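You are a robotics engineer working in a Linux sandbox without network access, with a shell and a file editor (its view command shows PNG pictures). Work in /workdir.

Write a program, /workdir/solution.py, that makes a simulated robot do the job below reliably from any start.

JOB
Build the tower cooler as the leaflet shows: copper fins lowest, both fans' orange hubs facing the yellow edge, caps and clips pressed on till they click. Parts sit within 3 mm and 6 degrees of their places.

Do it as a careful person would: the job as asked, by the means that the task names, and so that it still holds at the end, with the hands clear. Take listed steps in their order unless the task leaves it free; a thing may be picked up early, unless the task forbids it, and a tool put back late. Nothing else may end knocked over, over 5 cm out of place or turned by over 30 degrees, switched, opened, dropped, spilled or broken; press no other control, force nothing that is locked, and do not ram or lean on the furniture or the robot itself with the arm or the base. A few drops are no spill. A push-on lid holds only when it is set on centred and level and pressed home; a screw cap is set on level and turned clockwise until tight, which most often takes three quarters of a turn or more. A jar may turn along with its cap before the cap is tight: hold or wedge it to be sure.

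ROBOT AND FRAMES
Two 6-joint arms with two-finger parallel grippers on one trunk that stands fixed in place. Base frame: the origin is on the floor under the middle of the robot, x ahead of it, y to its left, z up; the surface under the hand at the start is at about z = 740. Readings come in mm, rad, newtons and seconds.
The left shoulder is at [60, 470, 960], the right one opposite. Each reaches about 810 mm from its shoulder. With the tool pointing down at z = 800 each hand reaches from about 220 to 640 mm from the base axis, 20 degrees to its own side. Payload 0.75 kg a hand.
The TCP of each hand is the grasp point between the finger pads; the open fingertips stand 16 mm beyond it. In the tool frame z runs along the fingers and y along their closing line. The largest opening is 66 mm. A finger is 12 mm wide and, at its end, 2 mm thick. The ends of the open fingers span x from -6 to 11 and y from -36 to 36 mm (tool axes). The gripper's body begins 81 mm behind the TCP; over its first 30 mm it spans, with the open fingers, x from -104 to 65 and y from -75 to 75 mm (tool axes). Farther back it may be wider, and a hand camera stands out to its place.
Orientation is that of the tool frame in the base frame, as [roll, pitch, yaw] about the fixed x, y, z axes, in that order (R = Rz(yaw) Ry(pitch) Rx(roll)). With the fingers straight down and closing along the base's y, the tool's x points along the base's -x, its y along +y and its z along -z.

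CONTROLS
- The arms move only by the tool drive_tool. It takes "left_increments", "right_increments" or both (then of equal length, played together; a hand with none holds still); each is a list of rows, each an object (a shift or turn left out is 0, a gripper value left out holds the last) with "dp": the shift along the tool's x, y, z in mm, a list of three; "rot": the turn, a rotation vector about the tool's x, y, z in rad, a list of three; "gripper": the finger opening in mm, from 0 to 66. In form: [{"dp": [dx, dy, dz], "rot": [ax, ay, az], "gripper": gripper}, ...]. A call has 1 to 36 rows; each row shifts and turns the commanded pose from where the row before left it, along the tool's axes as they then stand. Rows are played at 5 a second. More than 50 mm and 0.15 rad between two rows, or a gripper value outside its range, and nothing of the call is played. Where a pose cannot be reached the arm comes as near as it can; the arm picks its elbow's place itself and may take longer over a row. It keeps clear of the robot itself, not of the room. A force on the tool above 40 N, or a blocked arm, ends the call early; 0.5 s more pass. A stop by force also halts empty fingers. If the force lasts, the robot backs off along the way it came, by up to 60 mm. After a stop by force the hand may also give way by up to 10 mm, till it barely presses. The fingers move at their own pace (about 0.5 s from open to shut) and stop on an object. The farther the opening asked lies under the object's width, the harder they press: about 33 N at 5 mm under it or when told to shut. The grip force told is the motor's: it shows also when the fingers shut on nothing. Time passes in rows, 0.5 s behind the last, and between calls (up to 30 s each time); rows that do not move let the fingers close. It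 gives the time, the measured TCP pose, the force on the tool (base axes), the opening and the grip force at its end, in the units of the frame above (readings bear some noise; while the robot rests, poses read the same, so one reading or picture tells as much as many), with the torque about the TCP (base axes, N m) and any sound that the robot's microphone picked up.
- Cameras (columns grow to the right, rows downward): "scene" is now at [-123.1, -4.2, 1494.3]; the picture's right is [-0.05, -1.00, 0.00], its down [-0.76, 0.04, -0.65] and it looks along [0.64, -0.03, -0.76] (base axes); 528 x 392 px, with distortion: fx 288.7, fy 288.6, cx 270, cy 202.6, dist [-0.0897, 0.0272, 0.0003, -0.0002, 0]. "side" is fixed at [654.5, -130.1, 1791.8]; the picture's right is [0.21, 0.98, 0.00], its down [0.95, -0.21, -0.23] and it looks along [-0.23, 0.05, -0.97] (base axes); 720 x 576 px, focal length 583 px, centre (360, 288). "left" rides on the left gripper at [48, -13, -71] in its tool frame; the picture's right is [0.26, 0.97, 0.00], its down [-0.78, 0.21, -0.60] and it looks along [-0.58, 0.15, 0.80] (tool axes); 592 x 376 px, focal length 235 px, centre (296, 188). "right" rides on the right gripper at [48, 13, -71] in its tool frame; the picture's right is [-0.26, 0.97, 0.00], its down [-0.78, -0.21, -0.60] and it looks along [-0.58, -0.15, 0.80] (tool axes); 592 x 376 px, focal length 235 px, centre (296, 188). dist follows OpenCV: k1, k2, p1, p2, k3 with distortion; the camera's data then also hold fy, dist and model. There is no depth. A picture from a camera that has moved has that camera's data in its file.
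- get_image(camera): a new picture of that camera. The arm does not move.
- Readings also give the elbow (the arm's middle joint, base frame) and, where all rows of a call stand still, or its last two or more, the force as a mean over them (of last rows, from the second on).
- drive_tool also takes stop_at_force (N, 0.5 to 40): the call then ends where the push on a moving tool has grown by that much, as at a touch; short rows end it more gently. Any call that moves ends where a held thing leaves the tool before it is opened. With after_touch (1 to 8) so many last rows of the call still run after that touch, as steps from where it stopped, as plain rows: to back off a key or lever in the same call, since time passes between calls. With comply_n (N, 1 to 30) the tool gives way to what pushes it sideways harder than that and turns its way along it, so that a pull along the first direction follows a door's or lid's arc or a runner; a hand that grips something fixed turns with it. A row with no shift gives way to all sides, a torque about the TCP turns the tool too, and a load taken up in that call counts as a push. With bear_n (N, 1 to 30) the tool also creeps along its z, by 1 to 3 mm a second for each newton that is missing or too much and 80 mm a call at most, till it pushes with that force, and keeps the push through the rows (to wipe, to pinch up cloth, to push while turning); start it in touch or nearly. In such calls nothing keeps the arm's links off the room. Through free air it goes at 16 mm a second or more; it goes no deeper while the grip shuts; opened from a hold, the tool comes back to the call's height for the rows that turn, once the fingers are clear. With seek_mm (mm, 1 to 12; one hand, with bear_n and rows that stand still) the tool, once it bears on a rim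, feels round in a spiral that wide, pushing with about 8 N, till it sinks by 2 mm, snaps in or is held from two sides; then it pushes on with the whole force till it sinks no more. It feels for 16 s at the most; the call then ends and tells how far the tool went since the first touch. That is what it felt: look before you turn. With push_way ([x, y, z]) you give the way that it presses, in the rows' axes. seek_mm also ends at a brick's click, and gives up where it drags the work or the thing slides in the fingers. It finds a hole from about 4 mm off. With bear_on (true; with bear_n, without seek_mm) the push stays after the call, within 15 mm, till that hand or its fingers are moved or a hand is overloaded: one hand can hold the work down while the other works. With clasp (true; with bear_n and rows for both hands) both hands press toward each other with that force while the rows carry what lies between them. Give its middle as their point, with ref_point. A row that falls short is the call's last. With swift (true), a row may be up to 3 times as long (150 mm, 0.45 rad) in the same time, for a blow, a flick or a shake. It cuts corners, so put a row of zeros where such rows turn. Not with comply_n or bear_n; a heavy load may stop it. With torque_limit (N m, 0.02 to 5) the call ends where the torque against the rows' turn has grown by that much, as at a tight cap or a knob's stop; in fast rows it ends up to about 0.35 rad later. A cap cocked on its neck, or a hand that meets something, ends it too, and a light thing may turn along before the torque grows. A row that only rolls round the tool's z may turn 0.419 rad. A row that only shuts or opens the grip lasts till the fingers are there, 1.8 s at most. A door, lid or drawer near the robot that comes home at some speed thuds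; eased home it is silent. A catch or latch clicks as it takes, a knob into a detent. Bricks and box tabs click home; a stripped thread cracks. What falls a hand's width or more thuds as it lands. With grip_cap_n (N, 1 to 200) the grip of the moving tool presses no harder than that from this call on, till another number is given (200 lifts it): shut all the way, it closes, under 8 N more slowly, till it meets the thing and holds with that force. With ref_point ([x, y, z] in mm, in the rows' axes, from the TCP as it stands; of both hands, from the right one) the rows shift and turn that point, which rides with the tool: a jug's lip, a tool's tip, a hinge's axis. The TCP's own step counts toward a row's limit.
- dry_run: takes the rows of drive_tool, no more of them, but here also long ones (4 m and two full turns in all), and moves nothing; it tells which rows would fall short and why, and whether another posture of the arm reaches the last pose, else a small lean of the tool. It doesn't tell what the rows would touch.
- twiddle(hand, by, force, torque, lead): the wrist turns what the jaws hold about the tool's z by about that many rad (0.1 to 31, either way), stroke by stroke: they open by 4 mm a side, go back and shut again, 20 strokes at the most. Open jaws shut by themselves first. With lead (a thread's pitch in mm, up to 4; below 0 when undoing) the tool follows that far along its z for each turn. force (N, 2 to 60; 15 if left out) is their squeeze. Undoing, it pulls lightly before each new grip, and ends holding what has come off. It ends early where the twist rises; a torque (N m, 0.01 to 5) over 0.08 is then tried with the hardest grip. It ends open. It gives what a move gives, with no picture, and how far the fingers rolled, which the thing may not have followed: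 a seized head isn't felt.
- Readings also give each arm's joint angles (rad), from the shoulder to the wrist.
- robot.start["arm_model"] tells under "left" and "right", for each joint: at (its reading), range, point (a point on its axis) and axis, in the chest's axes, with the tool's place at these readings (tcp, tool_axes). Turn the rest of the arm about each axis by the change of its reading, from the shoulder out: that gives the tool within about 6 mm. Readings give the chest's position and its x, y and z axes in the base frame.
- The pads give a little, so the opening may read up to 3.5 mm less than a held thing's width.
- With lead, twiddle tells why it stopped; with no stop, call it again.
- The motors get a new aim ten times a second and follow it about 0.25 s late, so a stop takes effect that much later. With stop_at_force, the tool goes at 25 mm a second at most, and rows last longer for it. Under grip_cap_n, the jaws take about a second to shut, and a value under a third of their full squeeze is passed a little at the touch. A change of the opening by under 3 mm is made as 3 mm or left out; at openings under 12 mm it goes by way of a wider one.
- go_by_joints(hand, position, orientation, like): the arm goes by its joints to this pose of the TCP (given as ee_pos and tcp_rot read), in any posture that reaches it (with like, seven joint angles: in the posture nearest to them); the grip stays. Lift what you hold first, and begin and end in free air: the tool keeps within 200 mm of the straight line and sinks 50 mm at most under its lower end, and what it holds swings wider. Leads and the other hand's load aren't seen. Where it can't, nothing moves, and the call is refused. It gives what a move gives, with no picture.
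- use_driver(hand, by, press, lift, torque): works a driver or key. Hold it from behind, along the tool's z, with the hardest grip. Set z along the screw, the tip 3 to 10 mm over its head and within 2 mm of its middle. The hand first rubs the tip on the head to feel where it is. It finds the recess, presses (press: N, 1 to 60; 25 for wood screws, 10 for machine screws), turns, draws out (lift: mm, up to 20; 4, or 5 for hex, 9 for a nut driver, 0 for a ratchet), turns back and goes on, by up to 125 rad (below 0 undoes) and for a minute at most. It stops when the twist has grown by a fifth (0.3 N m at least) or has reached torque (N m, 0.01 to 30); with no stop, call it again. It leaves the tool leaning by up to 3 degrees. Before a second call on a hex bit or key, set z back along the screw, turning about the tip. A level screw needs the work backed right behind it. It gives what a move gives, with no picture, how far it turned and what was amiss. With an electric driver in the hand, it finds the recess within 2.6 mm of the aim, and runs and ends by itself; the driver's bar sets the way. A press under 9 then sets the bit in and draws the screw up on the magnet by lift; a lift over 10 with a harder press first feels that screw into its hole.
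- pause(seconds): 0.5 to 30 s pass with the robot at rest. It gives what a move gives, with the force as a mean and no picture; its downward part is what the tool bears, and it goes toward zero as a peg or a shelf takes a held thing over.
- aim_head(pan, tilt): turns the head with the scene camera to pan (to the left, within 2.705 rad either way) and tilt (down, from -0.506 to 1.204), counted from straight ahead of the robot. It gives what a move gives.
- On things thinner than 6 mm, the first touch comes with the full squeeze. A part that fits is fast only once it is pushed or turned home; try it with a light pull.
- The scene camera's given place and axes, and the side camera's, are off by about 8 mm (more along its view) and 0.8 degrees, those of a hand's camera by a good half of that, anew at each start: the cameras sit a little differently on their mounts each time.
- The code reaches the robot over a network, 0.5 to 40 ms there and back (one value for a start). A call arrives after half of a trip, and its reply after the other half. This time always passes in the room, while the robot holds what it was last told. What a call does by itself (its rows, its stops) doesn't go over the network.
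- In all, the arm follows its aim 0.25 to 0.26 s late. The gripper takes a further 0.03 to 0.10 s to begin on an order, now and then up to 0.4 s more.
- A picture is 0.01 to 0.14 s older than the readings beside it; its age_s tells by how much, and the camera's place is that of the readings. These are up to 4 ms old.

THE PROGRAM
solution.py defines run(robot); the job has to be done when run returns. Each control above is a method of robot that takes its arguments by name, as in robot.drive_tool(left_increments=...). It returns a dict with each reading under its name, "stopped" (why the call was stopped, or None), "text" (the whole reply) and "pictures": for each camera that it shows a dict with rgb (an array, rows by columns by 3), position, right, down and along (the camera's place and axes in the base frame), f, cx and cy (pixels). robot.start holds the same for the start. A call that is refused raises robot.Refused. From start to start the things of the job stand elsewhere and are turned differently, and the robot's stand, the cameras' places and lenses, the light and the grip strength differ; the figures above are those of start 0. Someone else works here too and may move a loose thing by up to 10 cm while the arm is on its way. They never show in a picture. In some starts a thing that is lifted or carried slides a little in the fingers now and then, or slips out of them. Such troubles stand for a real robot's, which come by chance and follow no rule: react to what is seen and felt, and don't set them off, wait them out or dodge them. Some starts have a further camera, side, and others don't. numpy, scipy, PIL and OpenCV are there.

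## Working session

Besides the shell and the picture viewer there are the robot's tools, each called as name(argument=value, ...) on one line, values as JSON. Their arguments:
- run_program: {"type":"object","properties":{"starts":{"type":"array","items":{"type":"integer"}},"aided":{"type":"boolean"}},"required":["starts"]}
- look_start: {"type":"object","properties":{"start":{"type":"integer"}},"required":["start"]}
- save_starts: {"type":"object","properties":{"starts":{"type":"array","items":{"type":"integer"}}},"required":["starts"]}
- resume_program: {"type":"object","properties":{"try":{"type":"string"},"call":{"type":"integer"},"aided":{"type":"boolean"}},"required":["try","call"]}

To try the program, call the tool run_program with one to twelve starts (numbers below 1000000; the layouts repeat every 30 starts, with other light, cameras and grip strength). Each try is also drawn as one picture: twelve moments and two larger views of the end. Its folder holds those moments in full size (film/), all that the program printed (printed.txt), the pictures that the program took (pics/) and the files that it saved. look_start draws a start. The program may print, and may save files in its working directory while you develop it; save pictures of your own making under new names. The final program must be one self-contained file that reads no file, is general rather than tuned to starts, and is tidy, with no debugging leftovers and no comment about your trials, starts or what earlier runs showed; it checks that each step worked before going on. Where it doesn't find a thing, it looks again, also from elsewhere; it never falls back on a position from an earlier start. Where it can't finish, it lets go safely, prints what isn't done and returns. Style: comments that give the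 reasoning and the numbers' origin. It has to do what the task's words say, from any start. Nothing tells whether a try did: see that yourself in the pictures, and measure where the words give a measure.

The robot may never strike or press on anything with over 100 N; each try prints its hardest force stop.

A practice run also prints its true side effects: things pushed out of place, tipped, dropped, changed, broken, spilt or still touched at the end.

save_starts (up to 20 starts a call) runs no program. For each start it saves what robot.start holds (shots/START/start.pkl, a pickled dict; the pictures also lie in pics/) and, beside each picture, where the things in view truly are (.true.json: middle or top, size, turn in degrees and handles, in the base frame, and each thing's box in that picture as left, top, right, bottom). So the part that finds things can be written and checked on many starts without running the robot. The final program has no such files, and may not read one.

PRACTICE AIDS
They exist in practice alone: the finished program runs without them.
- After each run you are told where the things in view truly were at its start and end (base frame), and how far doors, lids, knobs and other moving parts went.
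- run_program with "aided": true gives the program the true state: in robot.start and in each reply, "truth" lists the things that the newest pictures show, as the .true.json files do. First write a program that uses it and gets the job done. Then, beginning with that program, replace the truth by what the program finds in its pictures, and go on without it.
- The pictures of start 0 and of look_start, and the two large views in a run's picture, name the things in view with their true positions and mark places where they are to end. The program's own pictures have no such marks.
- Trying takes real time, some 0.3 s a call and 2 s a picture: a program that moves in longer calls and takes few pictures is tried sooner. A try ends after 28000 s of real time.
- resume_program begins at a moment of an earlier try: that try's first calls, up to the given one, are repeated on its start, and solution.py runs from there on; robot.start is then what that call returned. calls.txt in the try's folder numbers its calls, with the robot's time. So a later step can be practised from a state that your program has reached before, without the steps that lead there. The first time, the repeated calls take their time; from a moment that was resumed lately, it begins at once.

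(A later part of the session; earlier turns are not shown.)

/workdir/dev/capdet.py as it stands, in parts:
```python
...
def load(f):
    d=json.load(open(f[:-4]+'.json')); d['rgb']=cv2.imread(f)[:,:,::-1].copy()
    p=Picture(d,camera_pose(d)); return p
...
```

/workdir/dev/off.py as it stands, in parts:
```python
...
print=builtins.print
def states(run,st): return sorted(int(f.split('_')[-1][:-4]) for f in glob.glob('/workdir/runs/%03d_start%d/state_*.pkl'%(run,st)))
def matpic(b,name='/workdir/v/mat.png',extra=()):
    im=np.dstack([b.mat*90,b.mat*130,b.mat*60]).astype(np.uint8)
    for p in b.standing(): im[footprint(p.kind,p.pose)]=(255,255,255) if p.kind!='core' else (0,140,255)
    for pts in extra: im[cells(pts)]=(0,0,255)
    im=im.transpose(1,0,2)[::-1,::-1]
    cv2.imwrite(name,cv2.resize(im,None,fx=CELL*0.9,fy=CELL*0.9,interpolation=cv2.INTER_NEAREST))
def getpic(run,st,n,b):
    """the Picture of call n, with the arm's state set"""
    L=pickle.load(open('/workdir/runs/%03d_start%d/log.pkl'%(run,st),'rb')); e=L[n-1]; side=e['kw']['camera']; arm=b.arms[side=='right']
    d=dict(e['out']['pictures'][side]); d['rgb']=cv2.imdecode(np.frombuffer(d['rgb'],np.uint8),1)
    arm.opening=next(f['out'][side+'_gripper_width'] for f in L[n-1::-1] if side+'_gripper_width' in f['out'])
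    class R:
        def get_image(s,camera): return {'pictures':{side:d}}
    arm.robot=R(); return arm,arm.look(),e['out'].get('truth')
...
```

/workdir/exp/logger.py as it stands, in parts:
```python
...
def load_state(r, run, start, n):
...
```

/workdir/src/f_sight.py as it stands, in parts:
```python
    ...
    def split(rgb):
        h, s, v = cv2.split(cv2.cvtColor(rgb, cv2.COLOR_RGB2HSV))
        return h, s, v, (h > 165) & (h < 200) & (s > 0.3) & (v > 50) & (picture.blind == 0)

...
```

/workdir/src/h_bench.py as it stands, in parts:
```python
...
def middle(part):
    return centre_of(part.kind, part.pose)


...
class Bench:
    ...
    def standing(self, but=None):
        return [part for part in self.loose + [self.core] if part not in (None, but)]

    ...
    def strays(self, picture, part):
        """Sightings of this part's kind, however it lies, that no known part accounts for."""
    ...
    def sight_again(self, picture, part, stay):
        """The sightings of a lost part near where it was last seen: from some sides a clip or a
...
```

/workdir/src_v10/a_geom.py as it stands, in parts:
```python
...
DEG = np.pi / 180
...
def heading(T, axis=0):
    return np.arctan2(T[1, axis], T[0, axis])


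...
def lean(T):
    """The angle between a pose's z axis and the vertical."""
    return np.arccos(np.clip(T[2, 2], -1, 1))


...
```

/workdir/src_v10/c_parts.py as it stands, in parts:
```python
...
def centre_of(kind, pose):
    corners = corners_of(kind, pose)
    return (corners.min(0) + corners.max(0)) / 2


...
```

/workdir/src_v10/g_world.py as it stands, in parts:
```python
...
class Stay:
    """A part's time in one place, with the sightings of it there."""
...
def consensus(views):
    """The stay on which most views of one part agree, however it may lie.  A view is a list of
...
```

```bash
cd /workdir && cat src/f_sight.py
```

```text
# ======================================================================================
# Sighting parts anywhere in a picture: colours propose, edges decide.
# ======================================================================================
MAT = np.array([83.0, 142.0, 148.0])    # the mat's usual colour serves as the white balance


@functools.lru_cache(1)
def colours(picture):
    """Masks by name.  Hue is in degrees, saturation runs to 1 and value to 255."""
    def split(rgb):
        h, s, v = cv2.split(cv2.cvtColor(rgb, cv2.COLOR_RGB2HSV))
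        return h, s, v, (h > 165) & (h < 200) & (s > 0.3) & (v > 50) & (picture.blind == 0)

    rgb = picture.image
    mat = split(rgb)[3]
    if mat.sum() > 1500:
        rgb = (rgb * MAT / np.median(rgb[mat], axis=0)).astype(np.float32)
    h, s, v, mat = split(rgb)
    warmth = (rgb[..., 0] - rgb[..., 2]) / (v + 1)
    copper = (h >= 11) & (h < 34) & (s > 0.38) & (v > 45)
    dark = (v < 55) | ((v < 110) & (s < 0.3))
    return {"mat": mat, "copper": copper, "dark": dark, "frame": dark | copper,
            "red": ((h > 340) | (h < 11)) & (s > 0.35) & (v > 45),
            "yellow": (h > 38) & (h < 75) & (s > 0.42) & (v > 110),
            "blue": (h > 208) & (h < 245) & (s > 0.42) & (v > 55),
            "pale": (v > 125) & (s < 0.25) & (warmth < 0.1)}


def ring(x, y, z):
    points = lattice(np.linspace(-x, x, 6), np.linspace(-y, y, 5), z)
    return points[(np.abs(points[:, 0]) == x) | (np.abs(points[:, 1]) == y)]


def plate_paint(colour):
    return [(colour, True, lattice((-34, -25, -8, 8, 25, 34), (-16, -5, 5, 16), PLATE)), (colour, False, ring(47, 29, 4))]


# For each kind: (colour, whether it must be there or must not, points in the part's frame).
PAINT = {
    "copper": plate_paint("copper"), "aluminium": plate_paint("pale"), "cover": plate_paint("blue"),
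    "cradle": [("pale", True, lattice((-38, -10, 10, 38), (-45, -18, 18, 45), 17)), ("pale", False, ring(53, 60, 11))],
    "core": [("copper", True, lattice((-32, 0, 32), (-13, 13), BLOCK_TOP)),
             ("yellow", True, lattice(np.linspace(-54, 54, 7), -51.5, 16)),
             ("dark", True, lattice((-57, 57), (-38, 34, 47), 16))],
    "fan": [("frame", True, np.vstack([lattice((-35, -18, 0, 18, 35), (-8, 8), 78), lattice((-35, 35), (-8, 8), (4, 14, 66))])),
            ("frame", False, np.vstack([ring(46, 18, 82), ring(46, 18, 0)]))],
    "clip": [("red", True, np.vstack([lattice(0, np.linspace(-47, 47, 7), 20), lattice(0, 0, (4, 8, 12))])),
             ("red", False, np.vstack([lattice(0, (-45, -25, 0, 25, 45), 33), lattice(0, (-30, -18, 18, 30), 6)]))]}
# How each kind is found lying: packs lie on pegs in a tray, a clip on its side, where the
# socket props it up by 6 degrees.  Each is (pose, turn after which it looks the same).
RESTS = {"copper": (shift(z=TABLE + 15), np.pi), "aluminium": (shift(z=TABLE + 15), np.pi),
         "cover": (shift(z=TABLE), np.pi), "cradle": (shift(z=TABLE), np.pi), "core": (shift(z=TABLE), 2 * np.pi),
         "fan": (shift(z=TABLE), np.pi), "clip": (shift(z=TABLE + 10) @ turn(y=96 * DEG), 2 * np.pi)}
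# And how else it may lie after a fall.
LEANING = [(turn(x=40 * DEG), 2 * np.pi), (turn(y=40 * DEG), 2 * np.pi)]
TUMBLES = {"fan": [(turn(x=90 * DEG), np.pi / 2), LEANING[0]], "clip": [(np.eye(4), np.pi), (turn(y=np.pi), np.pi)],
           "cradle": [(turn(x=np.pi), np.pi), (turn(x=90 * DEG), 2 * np.pi), (turn(y=90 * DEG), 2 * np.pi), *LEANING],
           **dict.fromkeys(PLATES, [(turn(x=90 * DEG), np.pi), *LEANING])}
Lie = collections.namedtuple("Lie", "rest period paint")
# The least share of edges and agreement of colours at which a sighting is believed.
PROOF = {"core": (0.66, 0.7), "cradle": (0.73, 0.72), "copper": (0.76, 0.8), "aluminium": (0.75, 0.82),
         "cover": (0.75, 0.8), "fan": (0.65, 0.7), "clip": (0.64, 0.82)}
BENCH = lattice(np.arange(170, 800, 4), np.arange(-640, 520, 4), 0)


def painted(picture, patches, pose, slides=np.zeros((1, 3))):
    """For each slide of the pose, how well each patch agrees; what is out of sight counts half."""
    scores = []
    for colour, wanted, points in patches:
        pixels = picture.project(carry(pose, points) + slides[:, None])
        scores.append(np.where(picture.shows(pixels), picture.at(colours(picture)[colour], pixels) == wanted, 0.5).mean(1))
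    return np.array(scores)


def lies_of(kind):
    """The ways in which a part can lie, the usual one first."""
    lies, inside = [Lie(*RESTS[kind], PAINT[kind])], PAINT[kind][0]
    for axes, period in TUMBLES.get(kind, ()):
        x, y, z = np.ptp(corners_of(kind, axes), axis=0) / 2
        rest = shift(*(TABLE + z) * UP - centre_of(kind, axes)) @ axes
        around = np.vstack([ring(x + 6, y + 6, height) for height in (TABLE, TABLE + 2 * z)])
        lies.append(Lie(rest, period, [inside, (inside[0], False, carry(inv(rest), around))]))
    return lies


def proposals(picture, lie, least, places):
    """Poses at these places at which the colours look like a part that lies this way, best first."""
    (colour, _, points), found = lie.paint[0], []
    pixels = picture.project(places + (0, 0, carry(lie.rest, points)[:, 2].max()))
    seeds = places[picture.shows(pixels) & picture.at(cv2.dilate(colours(picture)[colour].astype(np.uint8), np.ones((3, 3))) > 0, pixels)]
    for yaw in np.arange(0, lie.period - 0.01, 10 * DEG):
        pose = turn(z=yaw) @ lie.rest
        middle = shift(*-carry(pose, points).mean(0)[:2]) @ pose
        slides = seeds[painted(picture, [(colour, True, points[::3])], middle, seeds)[0] > 0.65]
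        scores = painted(picture, lie.paint, middle, slides)
        good = (scores[0] > 0.7) & (scores.min(0) > 0.45) & (scores.mean(0) > least)
        found += [(score, slide, middle) for score, slide in zip(scores.mean(0)[good], slides[good])]
    found.sort(key=lambda item: -item[0])
    kept = []
    for score, slide, middle in found:
        if len(kept) < 7 and all(norm(slide - other) > 24 for other, _ in kept):
            kept.append((slide, shift(*slide) @ middle))
    return [pose for _, pose in kept]


def turned(pose, angle, about=(0, 0, 0)):
    """The pose turned about the vertical through one of its points."""
    pivot = carry(pose, about)
    return shift(*pivot) @ turn(z=angle) @ shift(*-pivot) @ pose


def convincing(picture, kind, fit):
    """Whether enough of a part's edges were found.  Seen edge-on, a plate would match any straight edge."""
    return fit.share > PROOF[kind][0] and (kind not in PLATES or abs(unit(carry(inv(fit.pose), picture.eye))[2]) > 0.2)


def sighted(picture, kind, lie, tumbled=False, places=BENCH):
    """Fits for the parts of a kind that the picture shows well.  What has tumbled may lie higher
    or lower than it should, or lean on something."""
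    shape, least_paint, found = SHAPES[kind], PROOF[kind][1], []
    spread, tilts = (8, 15, 8, 0.15, 0.15, 0.15) if kind == "clip" else (15, 15, 8, 0.03, 0.03, 0.15), [(0, 0)]
    if tumbled:
        spread, least_paint = (15, 15, 15, 0.25, 0.25, 0.25), least_paint - 0.08
        tilts += [(0.3, 0), (-0.3, 0), (0, 0.25), (0, -0.25)]
    for pose in proposals(picture, lie, least_paint - 0.04, places):
        pivot = pose @ inv(lie.rest) @ shift(*centre_of(kind, lie.rest))
        starts = [pivot @ turn(*tilt, a * DEG) @ inv(pivot) @ pose for a in (-8, 0, 8) for tilt in tilts]
        fit = picture.find(shape, starts, 7, spread, keep=1 + len(tilts))
        if tumbled:
            fit = picture.fit(shape, fit.pose, spread)
        in_view = fit.seen / picture.edges_of(shape, fit.pose, whole=True)[:, 13].sum()
        if convincing(picture, kind, fit) and in_view > 0.55 and painted(picture, lie.paint, fit.pose).mean() > least_paint:
            found.append(fit)
    return found


def distinct(fits, place):
    """The fits, best first, less those whose place(pose) is that of a better one."""
    fits = sorted(fits, key=lambda fit: -fit.merit)
    return [fit for k, fit in enumerate(fits) if all(norm(place(fit.pose) - place(better.pose)) > 22 for better in fits[:k])]


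def parts_in(picture):
    """(kind, fit) for all that lies as usual."""
    return ([(kind, fit) for kind in PROOF for fit in distinct(sighted(picture, kind, lies_of(kind)[0]), lambda pose: pose[:3, 3])]
            + [("cap", fit) for fit in caps_in(picture)])


def colour_votes(pictures, kind, points, others):
    """For each point in space, from -0.5 to 1, how well the pictures agree that a part of this kind is there.
    Where one of the other things (shape, pose) appears, a picture says little."""
    votes = 0
    for picture in pictures:
        pixels, masks = picture.project(points), colours(picture)
        known = np.bitwise_or.reduce([picture.outline(shape, pose, 2) for shape, pose in others])
        vote = np.where(masks[PAINT[kind][0][0]], 1 - 0.6 * known, np.where(masks["mat"], -2, known - 1.0))
        votes = votes + picture.shows(pixels) * picture.at(vote, pixels) / len(pictures)
    votes[points[:, 2] < TABLE - 3] = -1
    for shape, pose in others:
        near = np.flatnonzero(norm(points[:, :2] - pose[:2, 3], axis=1) < 90)
        votes[near[shape.depth(carry(inv(pose), points[near])) > 2]] = -1
    return np.maximum(votes, -0.5)


def carved(pictures, kind, place, others):
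    """A few poses within 180 mm of a place, at any slant, at which a part fills the space that has its colour in all
    the pictures, and has none of that space around its rim.  Space is cut into cubes of 6 mm for this."""
    low, size = np.r_[place[:2] - 180, TABLE - 12], np.array([61, 61, 34])
    votes = colour_votes(pictures, kind, low + 6.0 * np.indices(size).reshape(3, -1).T, others).reshape(size)
    centre, half = centre_of(kind, np.eye(4)), np.ptp(corners_of(kind, np.eye(4)), axis=0) / 2
    thin, five = half.argmin(), np.linspace(-1, 1, 5)
    inside = PAINT[kind][0][2] - centre if kind == "clip" else half * lattice(*((-0.5, 0.5) if k == thin else 0.88 * five for k in range(3)))
    rim = lattice(*(0 if k == thin else five for k in range(3)))
    rim = (half + 9) * rim[np.abs(rim).max(1) == 1]
    weights = np.r_[np.full(len(inside), 1 / len(inside)), np.full(len(rim), -0.5 / len(rim))]
    flat, around = [turn(y=np.pi / 2), turn(x=np.pi / 2), np.eye(4)][thin], np.arange(0, 360, 15)
    turns = [turn(z=a * DEG) @ turn(x=b * DEG) @ turn(z=c * DEG) @ flat for a, b, c in lattice(around, around[:7], around) if b or not a]
    padded = np.pad(votes, 16, constant_values=-0.5)
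    strides = np.array(padded.strides) // padded.itemsize
    steps = np.rint([carry(T, np.vstack([inside, rim])) / 6 for T in turns]).astype(int) @ strides
    density, found, kept = gaussian_filter(np.maximum(votes, 0), 2), [], []
    for _ in range(3):
        peak = np.unravel_index(density.argmax(), size)
        density[tuple(slice(max(k - 5, 0), k + 6) for k in peak)] = 0
        for cell in np.clip(peak + lattice(*[range(-2, 3)] * 3).astype(int), 0, size - 1):
            scores = padded.ravel()[steps + (cell + 16) @ strides] @ weights
            found += [(scores[k], shift(*low + 6 * cell) @ turns[k]) for k in np.argsort(-scores)[:6]]
    for _, pose in sorted(found, key=lambda item: -item[0]):
        if len(kept) < 5 and all(cKDTree(carry(other, rim)).query(carry(pose, rim))[0].max() > 16 for other in kept):
            kept.append(pose)
    return [pose @ shift(*-centre) for pose in kept]


def caps_in(picture, grounds=()):
    """Fits for the pale blobs of a cap's size, on the bench or on one of the grounds (shape, pose).
    Each pins down only the line of sight."""
    _, labels, stats, middles = cv2.connectedComponentsWithStats(colours(picture)["pale"].astype(np.uint8))
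    found = []
    for i in np.flatnonzero(stats[1:, cv2.CC_STAT_AREA] > 10) + 1:
        x, y, w, h, _ = stats[i]
        blob = binary_fill_holes(np.pad(labels[y:y + h, x:x + w] == i, 1))      # upside down, a cap shows its dark hole
        area, place = blob.sum(), picture.on_plane(middles[i], TABLE + 12)
        for shape, pose in grounds:
            ray = np.linspace(picture.eye, place, 200)
            hits = ray[shape.depth(carry(inv(pose), ray - 10 * UP)) > 0]
            place = hits[0] if len(hits) else place
        sight = place - picture.eye
        scale = sight @ picture.camera[:3, 2] / picture.focal                 # mm per pixel
        size = area * scale ** 2 * (unit(sight) @ picture.camera[:3, 2])      # a cap shows 113 to 180 square mm
        radius = cv2.distanceTransform(blob.astype(np.uint8), cv2.DIST_L2, 5).max() * scale
        if (65 < size < 300 and radius > 3.8 and area > 0.5 * w * h and picture.shows(np.array([[x, y], [x + w, y + h]])).all()
                and (place[:2] > BENCH[0, :2]).all() and (place[:2] < BENCH[-1, :2]).all()):
            info = np.zeros((6, 6))
            info[:3, :3] = (np.eye(3) - np.outer(unit(sight), unit(sight))) / (1.0 + scale) ** 2
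            found.append(Fit(shift(*place - 10 * UP), info, 0.8, 1.0))
    return found


def tilt_of(pose):
    """Degrees: 0 for what is upright, 90 for what lies on its side, 180 for what is upside down."""
    return 90 * round(lean(pose) / (90 * DEG))


def cap_at(place, tilt, yaw=0.0):
    """The pose of a cap with its middle at this place."""
    return shift(*place) @ turn(z=yaw) @ turn(y=tilt * DEG) @ shift(z=-6)


def on_mat(kind, tilt):
    """How a part rests on the mat, upright or with this tilt."""
    if kind == "cap":
        return cap_at((0, 0, TABLE + 6), tilt)
    return shift(z=TABLE + 7.7) @ turn(y=96 * DEG) if kind == "clip" and tilt else shift(z=TABLE)


def grounded(kind, pose):
    """The pose with the lowest face square on the mat, if it is within 15 degrees and 8 mm of that; else None."""
    up = pose[2, :3]
    square = pose @ turn(*np.cross(np.sign(up) * (np.abs(up) > np.cos(15 * DEG)), up))
    square = shift(*(centre_of(kind, pose) - centre_of(kind, square))[:2], TABLE - corners_of(kind, square)[:, 2].min()) @ square
    near = np.abs(up).max() > np.cos(15 * DEG) and abs(centre_of(kind, square) - centre_of(kind, pose))[2] < 8
    return square if near and kind != "clip" else None


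def cap_merit(picture, fit):
    """From above, a cap on its side is nearly a square.  But its highlights run along its
    axis, and its open end is dark."""
    pose, eye = fit.pose, carry(inv(fit.pose), picture.eye) - (0, 0, 6)
    facing = unit(eye)[2]
    grey = picture.image.sum(2)
    side = carry(pose, 6 * unit(eye * (1, 1, 0)) + lattice((-2, 0, 2), (-2, 0, 2), (3, 5, 7, 9)))
    axis = unit(picture.project(side[0] + pose[:3, 2]) - picture.project(side[0]))
    slopes = np.stack([picture.at(slope, picture.project(side)).sum(1) for slope in picture.slopes], 1)
    stripes = 1 - 2 * ((slopes @ axis) ** 2).sum() / ((slopes ** 2).sum() + 1) if abs(facing) < 0.7 else 0.0
    end = 12.3 * (facing > 0)
    centre = picture.at(grey, picture.project(carry(pose, lattice((-1, 1), (-1, 1), end)))).mean()
    rim = picture.at(grey, picture.project(carry(pose, np.c_[circle(0, 0, 4.4), np.full(20, end)]))).mean()
    hole = np.clip((0.85 - centre / (rim + 1)) / 0.15, -1, 1) if abs(facing) > 0.4 else 0.0
    return fit.share + 0.12 * min(stripes, 0.3) - 0.1 * np.sign(facing) * hole


def cap_near(picture, expected, reach):
    """Fits of a cap near the expected one, however it lies.  So small a thing tells its distance badly,
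    so there is one for each height that it may rest at: as expected, on the mat, or on a plate 8 mm thick."""
    shape, place, fits = SHAPES["cap"], carry(expected, (0, 0, 6)), []
    yaw = heading(expected, 1) - np.pi / 2
    for tilt, turns in ((0, 1), (180, 1), (90, 12)):
        spread = (8, 8, 8, 0.3 if tilt == 90 else 0.01, 0.01, 0.01)
        for pose in picture.search(shape, [cap_at(place, tilt, yaw + k * np.pi / 6) for k in range(turns)], reach, keep=1 + turns):
            fits.append(picture.fit(shape, pose, spread, (2.5, 1.5, 1.2)))
    fit = max(fits, key=lambda fit: cap_merit(picture, fit) + 0.06 * (fit.pose[:3, 2] @ expected[:3, 2] > 0.8))
    pixel, tilt, yaw = picture.project(carry(fit.pose, (0, 0, 6))), tilt_of(fit.pose), heading(fit.pose, 1) - np.pi / 2
    spread = (0.3, 5, 5, 0.1, 0.01, 0.01) if tilt == 90 else (5, 5, 0.3, 0.01, 0.01, 0.01)
    fits = [picture.fit(shape, cap_at(picture.on_plane(pixel, z), tilt, yaw), spread, (1.5, 1.2)) for z in (place[2], TABLE + 6, TABLE + 14)]
    print("   heights", [round(fit.share, 2) for fit in fits], round(place[2] - TABLE - 6))
    return fits


def hub_vote(picture, pose, screens):
    """Positive if this fan's orange hub is on its -y face, negative if on the other; 0 if the
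    picture cannot tell."""
    eye = carry(inv(pose), picture.eye) - (0, 0, 40)
    side = np.sign(eye[1])
    facing = (abs(eye[1]) - 12.5) / norm(eye)
    points = carry(pose, lattice((-5, 0, 5), 12 * side, (35, 40, 45)))
    pixels = picture.project(points)
    hidden = any(shape.hides(carry(inv(T), picture.eye), carry(inv(T), points)).any() for shape, T in screens)
    if facing < 0.15 or hidden or not picture.shows(pixels).all():
        return 0.0
    orange = picture.at(colours(picture)["copper"], pixels).mean()
    return -side * facing * (2 * orange - 0.5)
```

```bash
cd /workdir && cat src/d_picture.py; cat exp/logger.py | head -90
```

```text
# ======================================================================================
# Pictures: a shape's pose is found by laying its edges on the picture's edges.
# ======================================================================================
class Fit:
    """A pose, how well the picture pins it down (information matrix, in its own axes), the
    share of its visible edges that were found, and how much edge was visible."""

    def __init__(self, pose, info, share, seen):
        self.pose, self.info, self.share, self.seen = pose, info, share, seen
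        self.merit = share * seen ** 0.3    # of two poses that fit alike, the one that explains more is right


class Picture:
    """A hand camera's picture.  Poses go in and out in the frame in which `camera` is given."""

    def __init__(self, data, camera):
        self.rgb = np.asarray(data["rgb"])
        self.focal = float(data["f"])
        self.centre = np.array([data["cx"], data["cy"]], float) - 0.5
        self.size = np.array(self.rgb.shape[1::-1])
        self.camera = camera
        self.blind = np.zeros(self.rgb.shape[:2], np.uint8)
        self.arm = self.q = None    # who took it, and at which joint readings

    def image(self):
        return cv2.GaussianBlur(self.rgb.astype(np.float32), (0, 0), 0.6)

    def slopes(self):
        return [cv2.Sobel(self.image, -1, *d) / 8 for d in ((1, 0), (0, 1))]

    def faint(self):
        """The least slope that counts as an edge.  Most of a picture is plain, so the median measures the grain."""
        return max(4.0, 3.5 * float(np.median(norm(self.slopes[0][::3, ::3], axis=2))))

    @property
    def eye(self):
        return self.camera[:3, 3]

    def project(self, points):
        X = (np.asarray(points, float) - self.eye) @ self.camera[:3, :3]
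        return X[..., :2] / np.maximum(X[..., 2:], 1.0) * self.focal + self.centre

    def on_plane(self, pixels, z):
        """Where the rays through these pixels meet the level z."""
        p = (np.asarray(pixels, float) - self.centre) / self.focal
        rays = np.concatenate([p, np.ones_like(p[..., :1])], -1) @ self.camera[:3, :3].T
        return self.eye + rays * (z - self.eye[2]) / np.minimum(rays[..., 2:], -1e-3)

    def at(self, layer, pixels):
        p = np.clip(np.rint(pixels), 0, self.size - 1).astype(int)
        return layer[p[..., 1], p[..., 0]]

    def shows(self, pixels):
        return ((pixels > 2) & (pixels < self.size - 3)).all(-1) & (self.at(self.blind, pixels) == 0)

    def outline(self, shape, pose, grow=0):
        """A mask of where a shape appears."""
        mask = np.zeros_like(self.blind)
        for _, _, corners in shape.solids:
            X = carry(pose, corners)
            X = X[(X - self.eye) @ self.camera[:3, 2] > 2]
            if len(X) > 2:
                hull = cv2.convexHull(np.rint(np.clip(self.project(X), -2e4, 2e4)).astype(np.int32))
                cv2.fillConvexPoly(mask, hull, 1)
        return cv2.dilate(mask, np.ones((2 * grow + 1,) * 2, np.uint8))

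    def edges_of(self, shape, pose, screens=(), whole=False):
        """The shape's edge points that face the camera and aren't behind a screen (shape, pose);
        unless whole, only those in the clear part of the picture."""
        e = shape.seen_from(carry(inv(pose), self.eye))
        if not whole:
            e = e[self.shows(self.project(carry(pose, e[:, :3])))]
        for other, other_pose in screens:
            back = inv(other_pose)
            e = e[~other.hides(carry(back, self.eye), carry(back @ pose, e[:, :3]), 0.6)]
        return e

    def linearise(self, e, pose):
        """Pixels, normals, and the pixels' motion along the normals per motion of the pose."""
        T = inv(self.camera) @ pose
        X = carry(T, e[:, :3])
        X[:, 2] = np.maximum(X[:, 2], 1.0)
        pixels = self.project(carry(pose, e[:, :3]))
        along = unit(self.project(carry(pose, e[:, :3] + 0.1 * e[:, 3:6])) - pixels)
        normals = np.c_[along[:, 1], -along[:, 0]]
        g = self.focal / X[:, 2:] * np.c_[normals, -(normals * X[:, :2]).sum(1) / X[:, 2]] @ T[:3, :3]
        return pixels, normals, np.c_[g, np.cross(e[:, :3], g)]

    def edges_near(self, pixels, normals, reach):
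        """Offsets and merits of the three strongest colour steps along each normal."""
        s = np.arange(-reach - 1, reach + 1.01, 0.5)
        line = pixels[:, None] + normals[:, None] * s[:, None]
        beside = np.c_[-normals[:, 1], normals[:, 0]][:, None]
        profile = sum(cv2.remap(self.image, (line + a * beside).astype(np.float32), None, cv2.INTER_LINEAR,
                                borderMode=cv2.BORDER_REPLICATE) for a in (-1.2, 0, 1.2)) / 3
        slope = norm(profile[:, 2:] - profile[:, :-2], axis=2)
        a, b, c = slope[:, :-2], slope[:, 1:-1], slope[:, 2:]
        peaks = np.where((b > a) & (b >= c), b, 0)
        places = s[2:-2] + np.clip(0.25 * (a - c) / np.minimum(a - 2 * b + c, -1e-6), -0.25, 0.25)
        best = np.argsort(-peaks, 1)[:, :3]
        peaks = np.take_along_axis(peaks, best, 1)
        merit = peaks ** 3 / (peaks ** 3 + self.faint ** 3) * np.sqrt(peaks / (peaks[:, :1] + 1e-6))
        return np.take_along_axis(places, best, 1), merit

    def fit(self, shape, pose, spread, reaches=(4, 2.5, 1.5), screens=(), expected=None):
        """Refine a pose.  `spread` is how far it may lie from `expected` (six deviations or an
        information matrix).  Each edge point is drawn to the steps near it, ever more choosily."""
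        prior = np.diag(np.asarray(spread, float) ** -2) if np.ndim(spread) == 1 else spread
        expected = pose if expected is None else expected
        for reach in reaches:
            e = self.edges_of(shape, pose, screens)
            if len(e) < 8:
                return Fit(pose, np.zeros((6, 6)), 0.0, 0.0)
            pixels, normals, J = self.linearise(e, pose)
            places, merit = self.edges_near(pixels, normals, reach)
            x, x0 = np.zeros(6), offset(expected, pose)
            for width in np.geomspace(0.6 * reach, 0.3 * reach, 6):
                pull = merit * np.exp(-0.5 * ((places - (J @ x)[:, None]) / width) ** 2)
                total = pull.sum(1)
                # Neighbouring points err alike, so each counts as if it were off by twice the width.
                weight = e[:, 13] * total / (total + 0.2) / (2 * width) ** 2
                info = J.T @ (J * weight[:, None])
                x = np.linalg.solve(info + prior, J.T @ (weight * (pull * places).sum(1) / (total + 1e-9)) - prior @ x0)
            pose = pose @ step(x)
        found = (merit * np.exp(-0.5 * ((places - (J @ x)[:, None]) / 0.8) ** 2)).max(1)
        return Fit(pose, info, float(found @ e[:, 13] / e[:, 13].sum()), float(e[:, 13].sum()))

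    def maps(self):
        """For eight directions: how clearly an edge with that normal passes near each pixel."""
        (gx, gy), maps = self.slopes, []
        xx, xy, yy = (gx * gx).sum(2), (gx * gy).sum(2), (gy * gy).sum(2)
        for a in np.arange(8) * np.pi / 8:
            energy = np.cos(a) ** 2 * xx + np.sin(2 * a) * xy + np.sin(a) ** 2 * yy
            clear = energy / (energy + (1.3 * self.faint) ** 2) * (energy / (xx + yy + 1e-3)) ** 3
            clear = cv2.dilate(clear.astype(np.float32), np.ones((2, 2), np.uint8), anchor=(0, 0))
            maps.append(cv2.GaussianBlur(clear, (0, 0), 0.9))
        return np.array(maps)

    def search(self, shape, poses, reach, screens=(), keep=3):
        """Slide each of the poses level, up to `reach` either way; the best few, best first."""
        found = []
        for pose in poses:
            e = self.edges_of(shape, pose, screens, whole=True)
            if len(e) < 8:
                continue
            e = e[::len(e) // 140 + 1]
            _, normals, _ = self.linearise(e, pose)
            way = np.rint(np.arctan2(normals[:, 1], normals[:, 0]) * 8 / np.pi).astype(int) % 8
            pitch = 1.6 * norm(pose[:3, 3] - self.eye) / self.focal
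            ticks = np.arange(-int(reach / pitch), int(reach / pitch) + 1) * pitch
            slides = np.stack(np.meshgrid(ticks, ticks, [0.0]), -1).reshape(-1, 3)
            pixels = self.project(carry(pose, e[:, :3]) + slides[:, None])
            p = np.clip(np.rint(pixels - 0.5), 0, self.size - 1).astype(int)
            # A point out of sight neither proves nor disproves the pose.
            scores = np.where(self.shows(pixels), self.maps[way, p[..., 1], p[..., 0]], 0.25) @ e[:, 13] / e[:, 13].sum()
            for _ in range(2):
                i = scores.argmax()
                found.append((scores[i], shift(*slides[i]) @ pose))
                scores[norm(slides - slides[i], axis=1) < 2.5 * pitch] = -1
        found.sort(key=lambda item: -item[0])
        return [pose for _, pose in found[:keep]]

    def find(self, shape, poses, reach, spread, screens=(), keep=3):
        """Search, refine the best few, and take the one that shows most edge."""
        fits = [self.fit(shape, pose, spread, screens=screens) for pose in self.search(shape, poses, reach, screens, keep)]
        return max(fits, key=lambda fit: fit.merit, default=Fit(poses[0], np.zeros((6, 6)), 0.0, 0.0))


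def camera_mount(shots, nominal):
    """The camera's true pose in the tool frame, from where the dark fingers appear in these (picture's
    data, opening).  The mount is off by about 4.5 mm and 0.45 degrees, which is much for a grasp."""
    views, pose = [(Picture(data, nominal), finger_shape(opening)) for data, opening in shots], np.eye(4)

    def outline(picture, fingers):
        eye, e, rim = carry(inv(pose), picture.eye), picture.edges_of(fingers, pose), Shape()
        sides = [((eye - e[:, :3]) * e[:, k:k + 3]).sum(1) > 0 for k in (6, 9)]
        rim.edges = e[sides[0] != sides[1]]
        return rim

    for reach, pitch in ((16, 1.6), (3, 0.6)):
        ticks = np.arange(-reach, reach + 0.01, pitch)
        slides, contrast = lattice(ticks, ticks, ticks), 0
        for picture, fingers in views:
            e, bright = outline(picture, fingers).edges, cv2.GaussianBlur(np.log(picture.image.sum(2) + 30), (0, 0), 1.5)
            _, normals, J = picture.linearise(e, pose)
            outward = 2 * pitch * normals * np.sign((J[:, :3] * (e[:, 6:9] + e[:, 9:12])).sum(1))[:, None]
            pixels = picture.project(carry(pose, e[:, :3]) + slides[:, None])
            contrast += np.clip(picture.at(bright, pixels + outward) - picture.at(bright, pixels - outward), -0.5, 0.7).mean(1)
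        pose = shift(*slides[contrast.argmax()]) @ pose
    known, expected = prior_in(np.eye(3), (5, 5, 5, 0.006, 0.006, 0.006)), np.eye(4)
    for picture, fingers in views:      # each picture adds to what the others have told
        fit = picture.fit(outline(picture, fingers), pose, known, expected=expected)
        known, expected, pose = known + fit.info, fit.pose, fit.pose
        print("   mount", round(fit.share, 2), offset(np.eye(4), pose) * (1, 1, 1, 57, 57, 57))
    return inv(pose) @ nominal



# ---------------- dev logger
import pickle, time, traceback
np.set_printoptions(precision=2, suppress=True, linewidth=200)
import builtins
_dbg = open('debug.txt', 'w'); _R = []
def print(*a):
    builtins.print('%4d' % (_R[0].n if _R else 0), *a, file=_dbg, flush=True)
    if not str(a[0]).startswith(('  ', 'route')): builtins.print(_R[0].n if _R else 0, str(' '.join(map(str, a)))[-400:] if 'Traceback' in str(a[0]) else ' '.join(map(str, a))[:90])
class Logged:
    def __init__(s, r): s.r = r; s.start = r.start; s.Refused = r.Refused; s.log = []; s.truth = r.start.get('truth'); s.n = 0; _R.append(s)
    def __getattr__(s, name):
        f = getattr(s.r, name)
        def call(**kw):
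            out = f(**kw); s.n += 1
            e = dict(name=name, kw=kw, out={k: v for k, v in out.items() if k != 'pictures'}, n=s.n)
            if out.get('truth'): s.truth = out['truth']
            for l in out['text'].split('\n'):
                if l.startswith('heard'): print('   ' + l)
            e['out']['pictures'] = {c: {**p, 'rgb': cv2.imencode('.png', np.asarray(p['rgb']))[1].tobytes()} for c, p in (out.get('pictures') or {}).items() if name == 'get_image'}
            s.log.append(e); return out
        return call
    def save(s): pickle.dump(s.log, open('log.pkl', 'wb'))
NAME={'cooler core':'core','fan cradle':'cradle','copper fin pack':'copper','aluminium fin pack':'aluminium','top cover':'cover','cooler fan':'fan','pipe cap':'cap','fan clip':'clip'}
def save_state(b, n):
    pickle.dump(dict(arms=[{k: getattr(a, k) for k in ('side','shoulder','errors','q','aim','grip','opening','told_mount','mount')} for a in b.arms], sited=b.sited, props=b.props,
                     parts=[(p.kind, p.pose) for p in b.standing()], extra=[(p.rest, p.flat) for p in b.standing()], lost=[(p.kind, p.pose) for p in b.lost], mat=b.mat, built=b.built), open('state_%d.pkl' % n, 'wb'))
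def load_state(r, run, start, n):
    import glob
    d = pickle.load(open(glob.glob('/workdir/runs/%03d_start%d/state_%d.pkl' % (run, start, n))[0], 'rb'))
    real = Arm.__init__
    def fake(s, robot, side):
        s.grip = 0; s.__dict__.update(next(a for a in d['arms'] if a['side'] == side)); s.robot = robot; s.load = s.taken = s.grasp = s.held = s.hold = s.picture = None; s.clicked = False
    Arm.__init__ = fake; b = Builder(r); Arm.__init__ = real
    parts = [Stay(k, T) for k, T in d['parts']]; b.core = next(p for p in parts if p.kind == 'core'); b.loose = [p for p in parts if p.kind != 'core']; b.mat = d['mat']
    for p, (h, f) in zip(parts, d.get('extra', ())): p.rest, p.flat = (h if np.ndim(h) else level(p.pose, h) if f else p.pose), f
    b.sited = d.get('sited', True); b.lost = [Stay(k, T) for k, T in d.get('lost', ())]
    for k, T in d['built']: b.add_to_tower(k, T)
    if 'props' in d: b.note_props(d['props'])
    else:
        first = min(int(f.split('_')[-1][:-4]) for f in glob.glob('/workdir/runs/%03d_start%d/state_*.pkl' % (run, start)))
        if n == first: b.find_props()
        else: b.note_props(load_state(None, run, start, first).props & ~broad(b.mat))
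    if r is not None: r.n = n
    return b
def tru(r, kind): return [(t['centre'], t['yaw'], t['tilt'], t['foot_top_z']) for t in r.truth if NAME.get(t['name']) == kind]
def job(r, b, upto=16, survey=True):
    t = time.process_time()
    try:
        if survey: b.survey(); print('  survey', len(b.loose), [p.kind for p in b.lost])
        for k, (kind, seat) in list(enumerate(STEPS))[len(b.built):upto]:
            print('  STEP', k, kind); save_state(b, r.n); b.do_step(k, kind, seat)
    except Failure as e: print('FAIL', e)
    except Exception: print(traceback.format_exc())
    save_state(b, r.n)
    try:
        b.withdraw(); b.unload(); a = b.nearest_arm(b.core.pose[:3, 3])
        for yaw in (0.9, -0.9): b.view(a, b.core.pose[:3, 3] + 70 * UP, 230, yaw)
        b.stand_back(); r.get_image(camera='scene')
    except Exception: print(traceback.format_exc())
    print('built %d cpu %.0f' % (len(b.built), time.process_time() - t)); r.save()
def resync(b, run, start, n0, n1):
    """bring the arms' aims from the state at call n0 to call n1, by replaying the rows"""
    import glob
    L = pickle.load(open(glob.glob('/workdir/runs/%03d_start%d/log.pkl' % (run, start))[0], 'rb'))
    for arm in b.arms:
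        T = arm.chain(arm.aim)[-1]
        for e in L:
            if n0 < e['n'] <= n1 and e['name'] == 'drive_tool':
                for row in e['kw'].get(arm.side + '_increments', ()):
                    T = T @ step(np.r_[row['dp'], row['rot']]); arm.grip = row.get('gripper', arm.grip)
                last = e['out']
        arm.aim = arm.inverse(T); arm.read(last)
```

```bash
cd /workdir && cp -r src src_v11 && cat > dev/t6.py <<'E'
import sys; sys.path.insert(0,'/workdir/dev')
from off import *
np.set_printoptions(precision=1,suppress=True,linewidth=200)
run,st=60,268; print(states(run,st)); b=load_state(None,run,st,states(run,st)[-1])
L=pickle.load(open('/workdir/runs/%03d_start%d/log.pkl'%(run,st),'rb')); real=pickle.load
pickle.load=lambda f: L if 'log.pkl' in f.name else real(f)
for p in b.standing(): print(p.kind,middle(p),round(heading(p.pose)/DEG))
part=next(p for p in b.lost if p.kind=='cradle')
pics=[e['n'] for e in L if e['name']=='get_image' and 375<e['n']<516]; print(pics)
def d(s): return '(%s l%d sh%.2f m%.2f)'%(centre_of('cradle',s.pose).round(0),lean(s.pose)/DEG,s.share,s.merit)
for group in ((390,392,394,396,398),(411,413,415),(510,512,514)):
    views=[];stay=None
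    for n in group:
        arm,pic,tr=getpic(run,st,n,b); t=[x for x in tr if 'cradle' in x['name']]
        if stay is None:
            S=b.strays(pic,part); print(n,'strays',*map(d,S)); v=[S[0]]+b.sight_again(pic,part,Stay('cradle',S[0].pose))
        else: v=b.sight_again(pic,part,stay)
        views.append(v); stay=consensus(views)
        print(n,[(x['centre'],x['tilt']) for x in t],*map(d,v)); print('    ->',middle(stay),round(lean(stay.pose)/DEG),[round(s.misfit) for s in stay.sightings])
matpic(b)
E
python dev/t6.py 2>&1 | cut -c1-330 | head -70
```

```text
[55, 699]
cover [536.7 -98.5 743.9] 76
copper [536.  331.1 759.2] 68
copper [426.1 258.7 759. ] 68
aluminium [495.7 230.7 759.2] 68
aluminium [466.4 358.7 759.2] 68
aluminium [356.4 286.4 759.1] 68
aluminium [396.7 386.5 759.1] 68
fan [ 528.1 -237.9  779.7] 44
fan [ 436.7 -100.4  780. ] 114
clip [ 676.4 -202.5  746.9] -52
clip [ 599.1 -339.   744.1] -76
cap [543.1 -98.6 754.1] 1
cap [ 388.2 -332.2  746.1] 2
cap [ 375.6 -266.2  754.1] 2
cap [ 272.5 -171.9  746.1] 2
core [332.   13.4 795.3] 78
[376, 379, 381, 390, 392, 394, 396, 398, 401, 403, 411, 413, 415, 424, 426, 428, 430, 432, 434, 436, 438, 440, 442, 444, 446, 448, 450, 452, 454, 456, 458, 460, 462, 464, 466, 468, 470, 472, 474, 476, 478, 481, 483, 485, 487, 489, 491, 493, 495, 497, 505, 507, 509, 512, 514]
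390 strays ([439.   2. 754.] l4 sh0.79 m4.42)
390 [([441.0, 3.0, 751.0], 180)] ([439.   2. 754.] l4 sh0.79 m4.42) ([438.   2. 755.] l0 sh0.74 m4.19) ([438.   2. 755.] l0 sh0.74 m4.19) ([438.   2. 750.] l179 sh0.92 m3.78) ([438.   2. 750.] l179 sh0.92 m3.78)
    -> [438.5   1.7 754.5] 4 [0]
392 [([441.0, 3.0, 751.0], 180)] ([438.   2. 751.] l179 sh0.94 m3.26) ([438.   2. 751.] l179 sh0.94 m3.25)
    -> [437.9   1.9 750.2] 179 [0, 29723]
394 [([441.0, 3.0, 751.0], 180)] ([452.  -1. 750.] l150 sh0.78 m2.73) ([438.   2. 755.] l0 sh0.78 m3.86) ([438.   2. 755.] l0 sh0.78 m3.86)
    -> [438.    2.1 755.3] 2 [4, 9]
396 [([441.0, 3.0, 751.0], 180)] ([438.   2. 751.] l179 sh0.97 m3.38) ([438.   2. 751.] l179 sh0.97 m3.38)
    -> [437.9   2.  750.3] 179 [0, 29930, 50746]
398 [([441.0, 3.0, 751.0], 180)] ([442.  -1. 765.] l154 sh0.79 m2.61) ([438.   2. 757.] l0 sh0.78 m3.77) ([438.   2. 757.] l0 sh0.78 m3.76)
    -> [437.9   2.3 756. ] 1 [17, 1, 1]
411 strays ([440.   0. 747.] l176 sh0.95 m3.64)
411 [([441.0, 3.0, 751.0], 180)] ([440.   0. 747.] l176 sh0.95 m3.64) ([438.   1. 750.] l179 sh0.89 m3.67) ([438.   1. 750.] l179 sh0.89 m3.67)
    -> [438.5   1.2 749.8] 179 [0]
413 [([441.0, 3.0, 751.0], 180)] ([438.   2. 751.] l179 sh0.96 m3.30) ([438.   2. 750.] l179 sh0.96 m3.30)
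    -> [437.9   1.9 750.5] 179 [0, 0]
415 [([441.0, 3.0, 751.0], 180)] ([452.  -0. 748.] l151 sh0.76 m2.68) ([438.   2. 756.] l0 sh0.79 m3.96) ([438.   2. 756.] l0 sh0.79 m3.97)
    -> [437.9   1.9 750.5] 179 [0, 0]
Traceback (most recent call last):
  File "/workdir/dev/t6.py", line 14, in <module>
    arm,pic,tr=getpic(run,st,n,b); t=[x for x in tr if 'cradle' in x['name']]
               ~~~~~~^^^^^^^^^^^^
  File "/workdir/dev/off.py", line 15, in getpic
    L=pickle.load(open('/workdir/runs/%03d_start%d/log.pkl'%(run,st),'rb')); e=L[n-1]; side=e['kw']['camera']; arm=b.arms[side=='right']
                                                                                            ~~~~~~~^^^^^^^^^^
KeyError: 'camera'
```

```bash
cd /workdir && df -h . | tail -1; ls runs/*/log.pkl | wc -l; du -sh runs; cat > dev/scan_cr.py <<'E'
import pickle,glob,collections
for f in sorted(glob.glob('/workdir/runs/*/log.pkl')):
    if int(f.split('/')[3][:3])<40: continue
    L=pickle.load(open(f,'rb')); ns=collections.defaultdict(list)
    for e in L:
        if e['name']=='get_image':
            for t in e['out'].get('truth') or []:
                if 'cradle' in t['name'] and t['tilt']>20: ns[round(t['tilt']/30)*30].append(e['n'])
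    if ns: print(f.split('/')[3],{k:(len(v),v[0],v[-1]) for k,v in ns.items()})
E
time python dev/scan_cr.py | head -30; cat exp/stress.py
```

```text
/dev/vda        252G   18G   64G  23% /
186
17G	runs
054_start1 {60: (89, 233, 416)}
055_start1 {60: (85, 413, 584)}
056_start1 {60: (63, 413, 551)}
060_start268 {180: (148, 367, 705)}
def run(robot):
    r = Logged(robot); b = Builder(r)
    rng = np.random.default_rng(int(abs(robot.start['left_ee_pos'][0]) * 1000) + SEED)
    steps = {12 + int(rng.integers(2)), 14 + int(rng.integers(2)), 8 + int(rng.integers(4)), 1 + int(rng.integers(7))}
    if rng.random() < 0.6: steps.add(0)
    real = Arm.drive
    def drive(s, aims, grip=None, delay=0, **o):
        if s.load is not None and len(b.built) in steps and len(aims) > 9 and s.load.kind == STEPS[len(b.built)][0] and grip is None:
            steps.discard(len(b.built)); k = max(1, int(len(aims) * rng.uniform(0.1, 0.65)))
            real(s, aims[:k]); load = s.load; s.load = None
            print('DROP', load.kind, (s.pose @ s.grasp)[:3, 3].round())
            real(s, [s.aim] * 4, min(66, s.opening + 14)); s.load = load
            raise Trouble('the %s was let fall' % load.kind)
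        return real(s, aims, grip, delay, **o)
    Arm.drive = drive
    job(r, b)
SEED = 2
real	0m12.376s
user	0m9.740s
sys	0m2.556s
```

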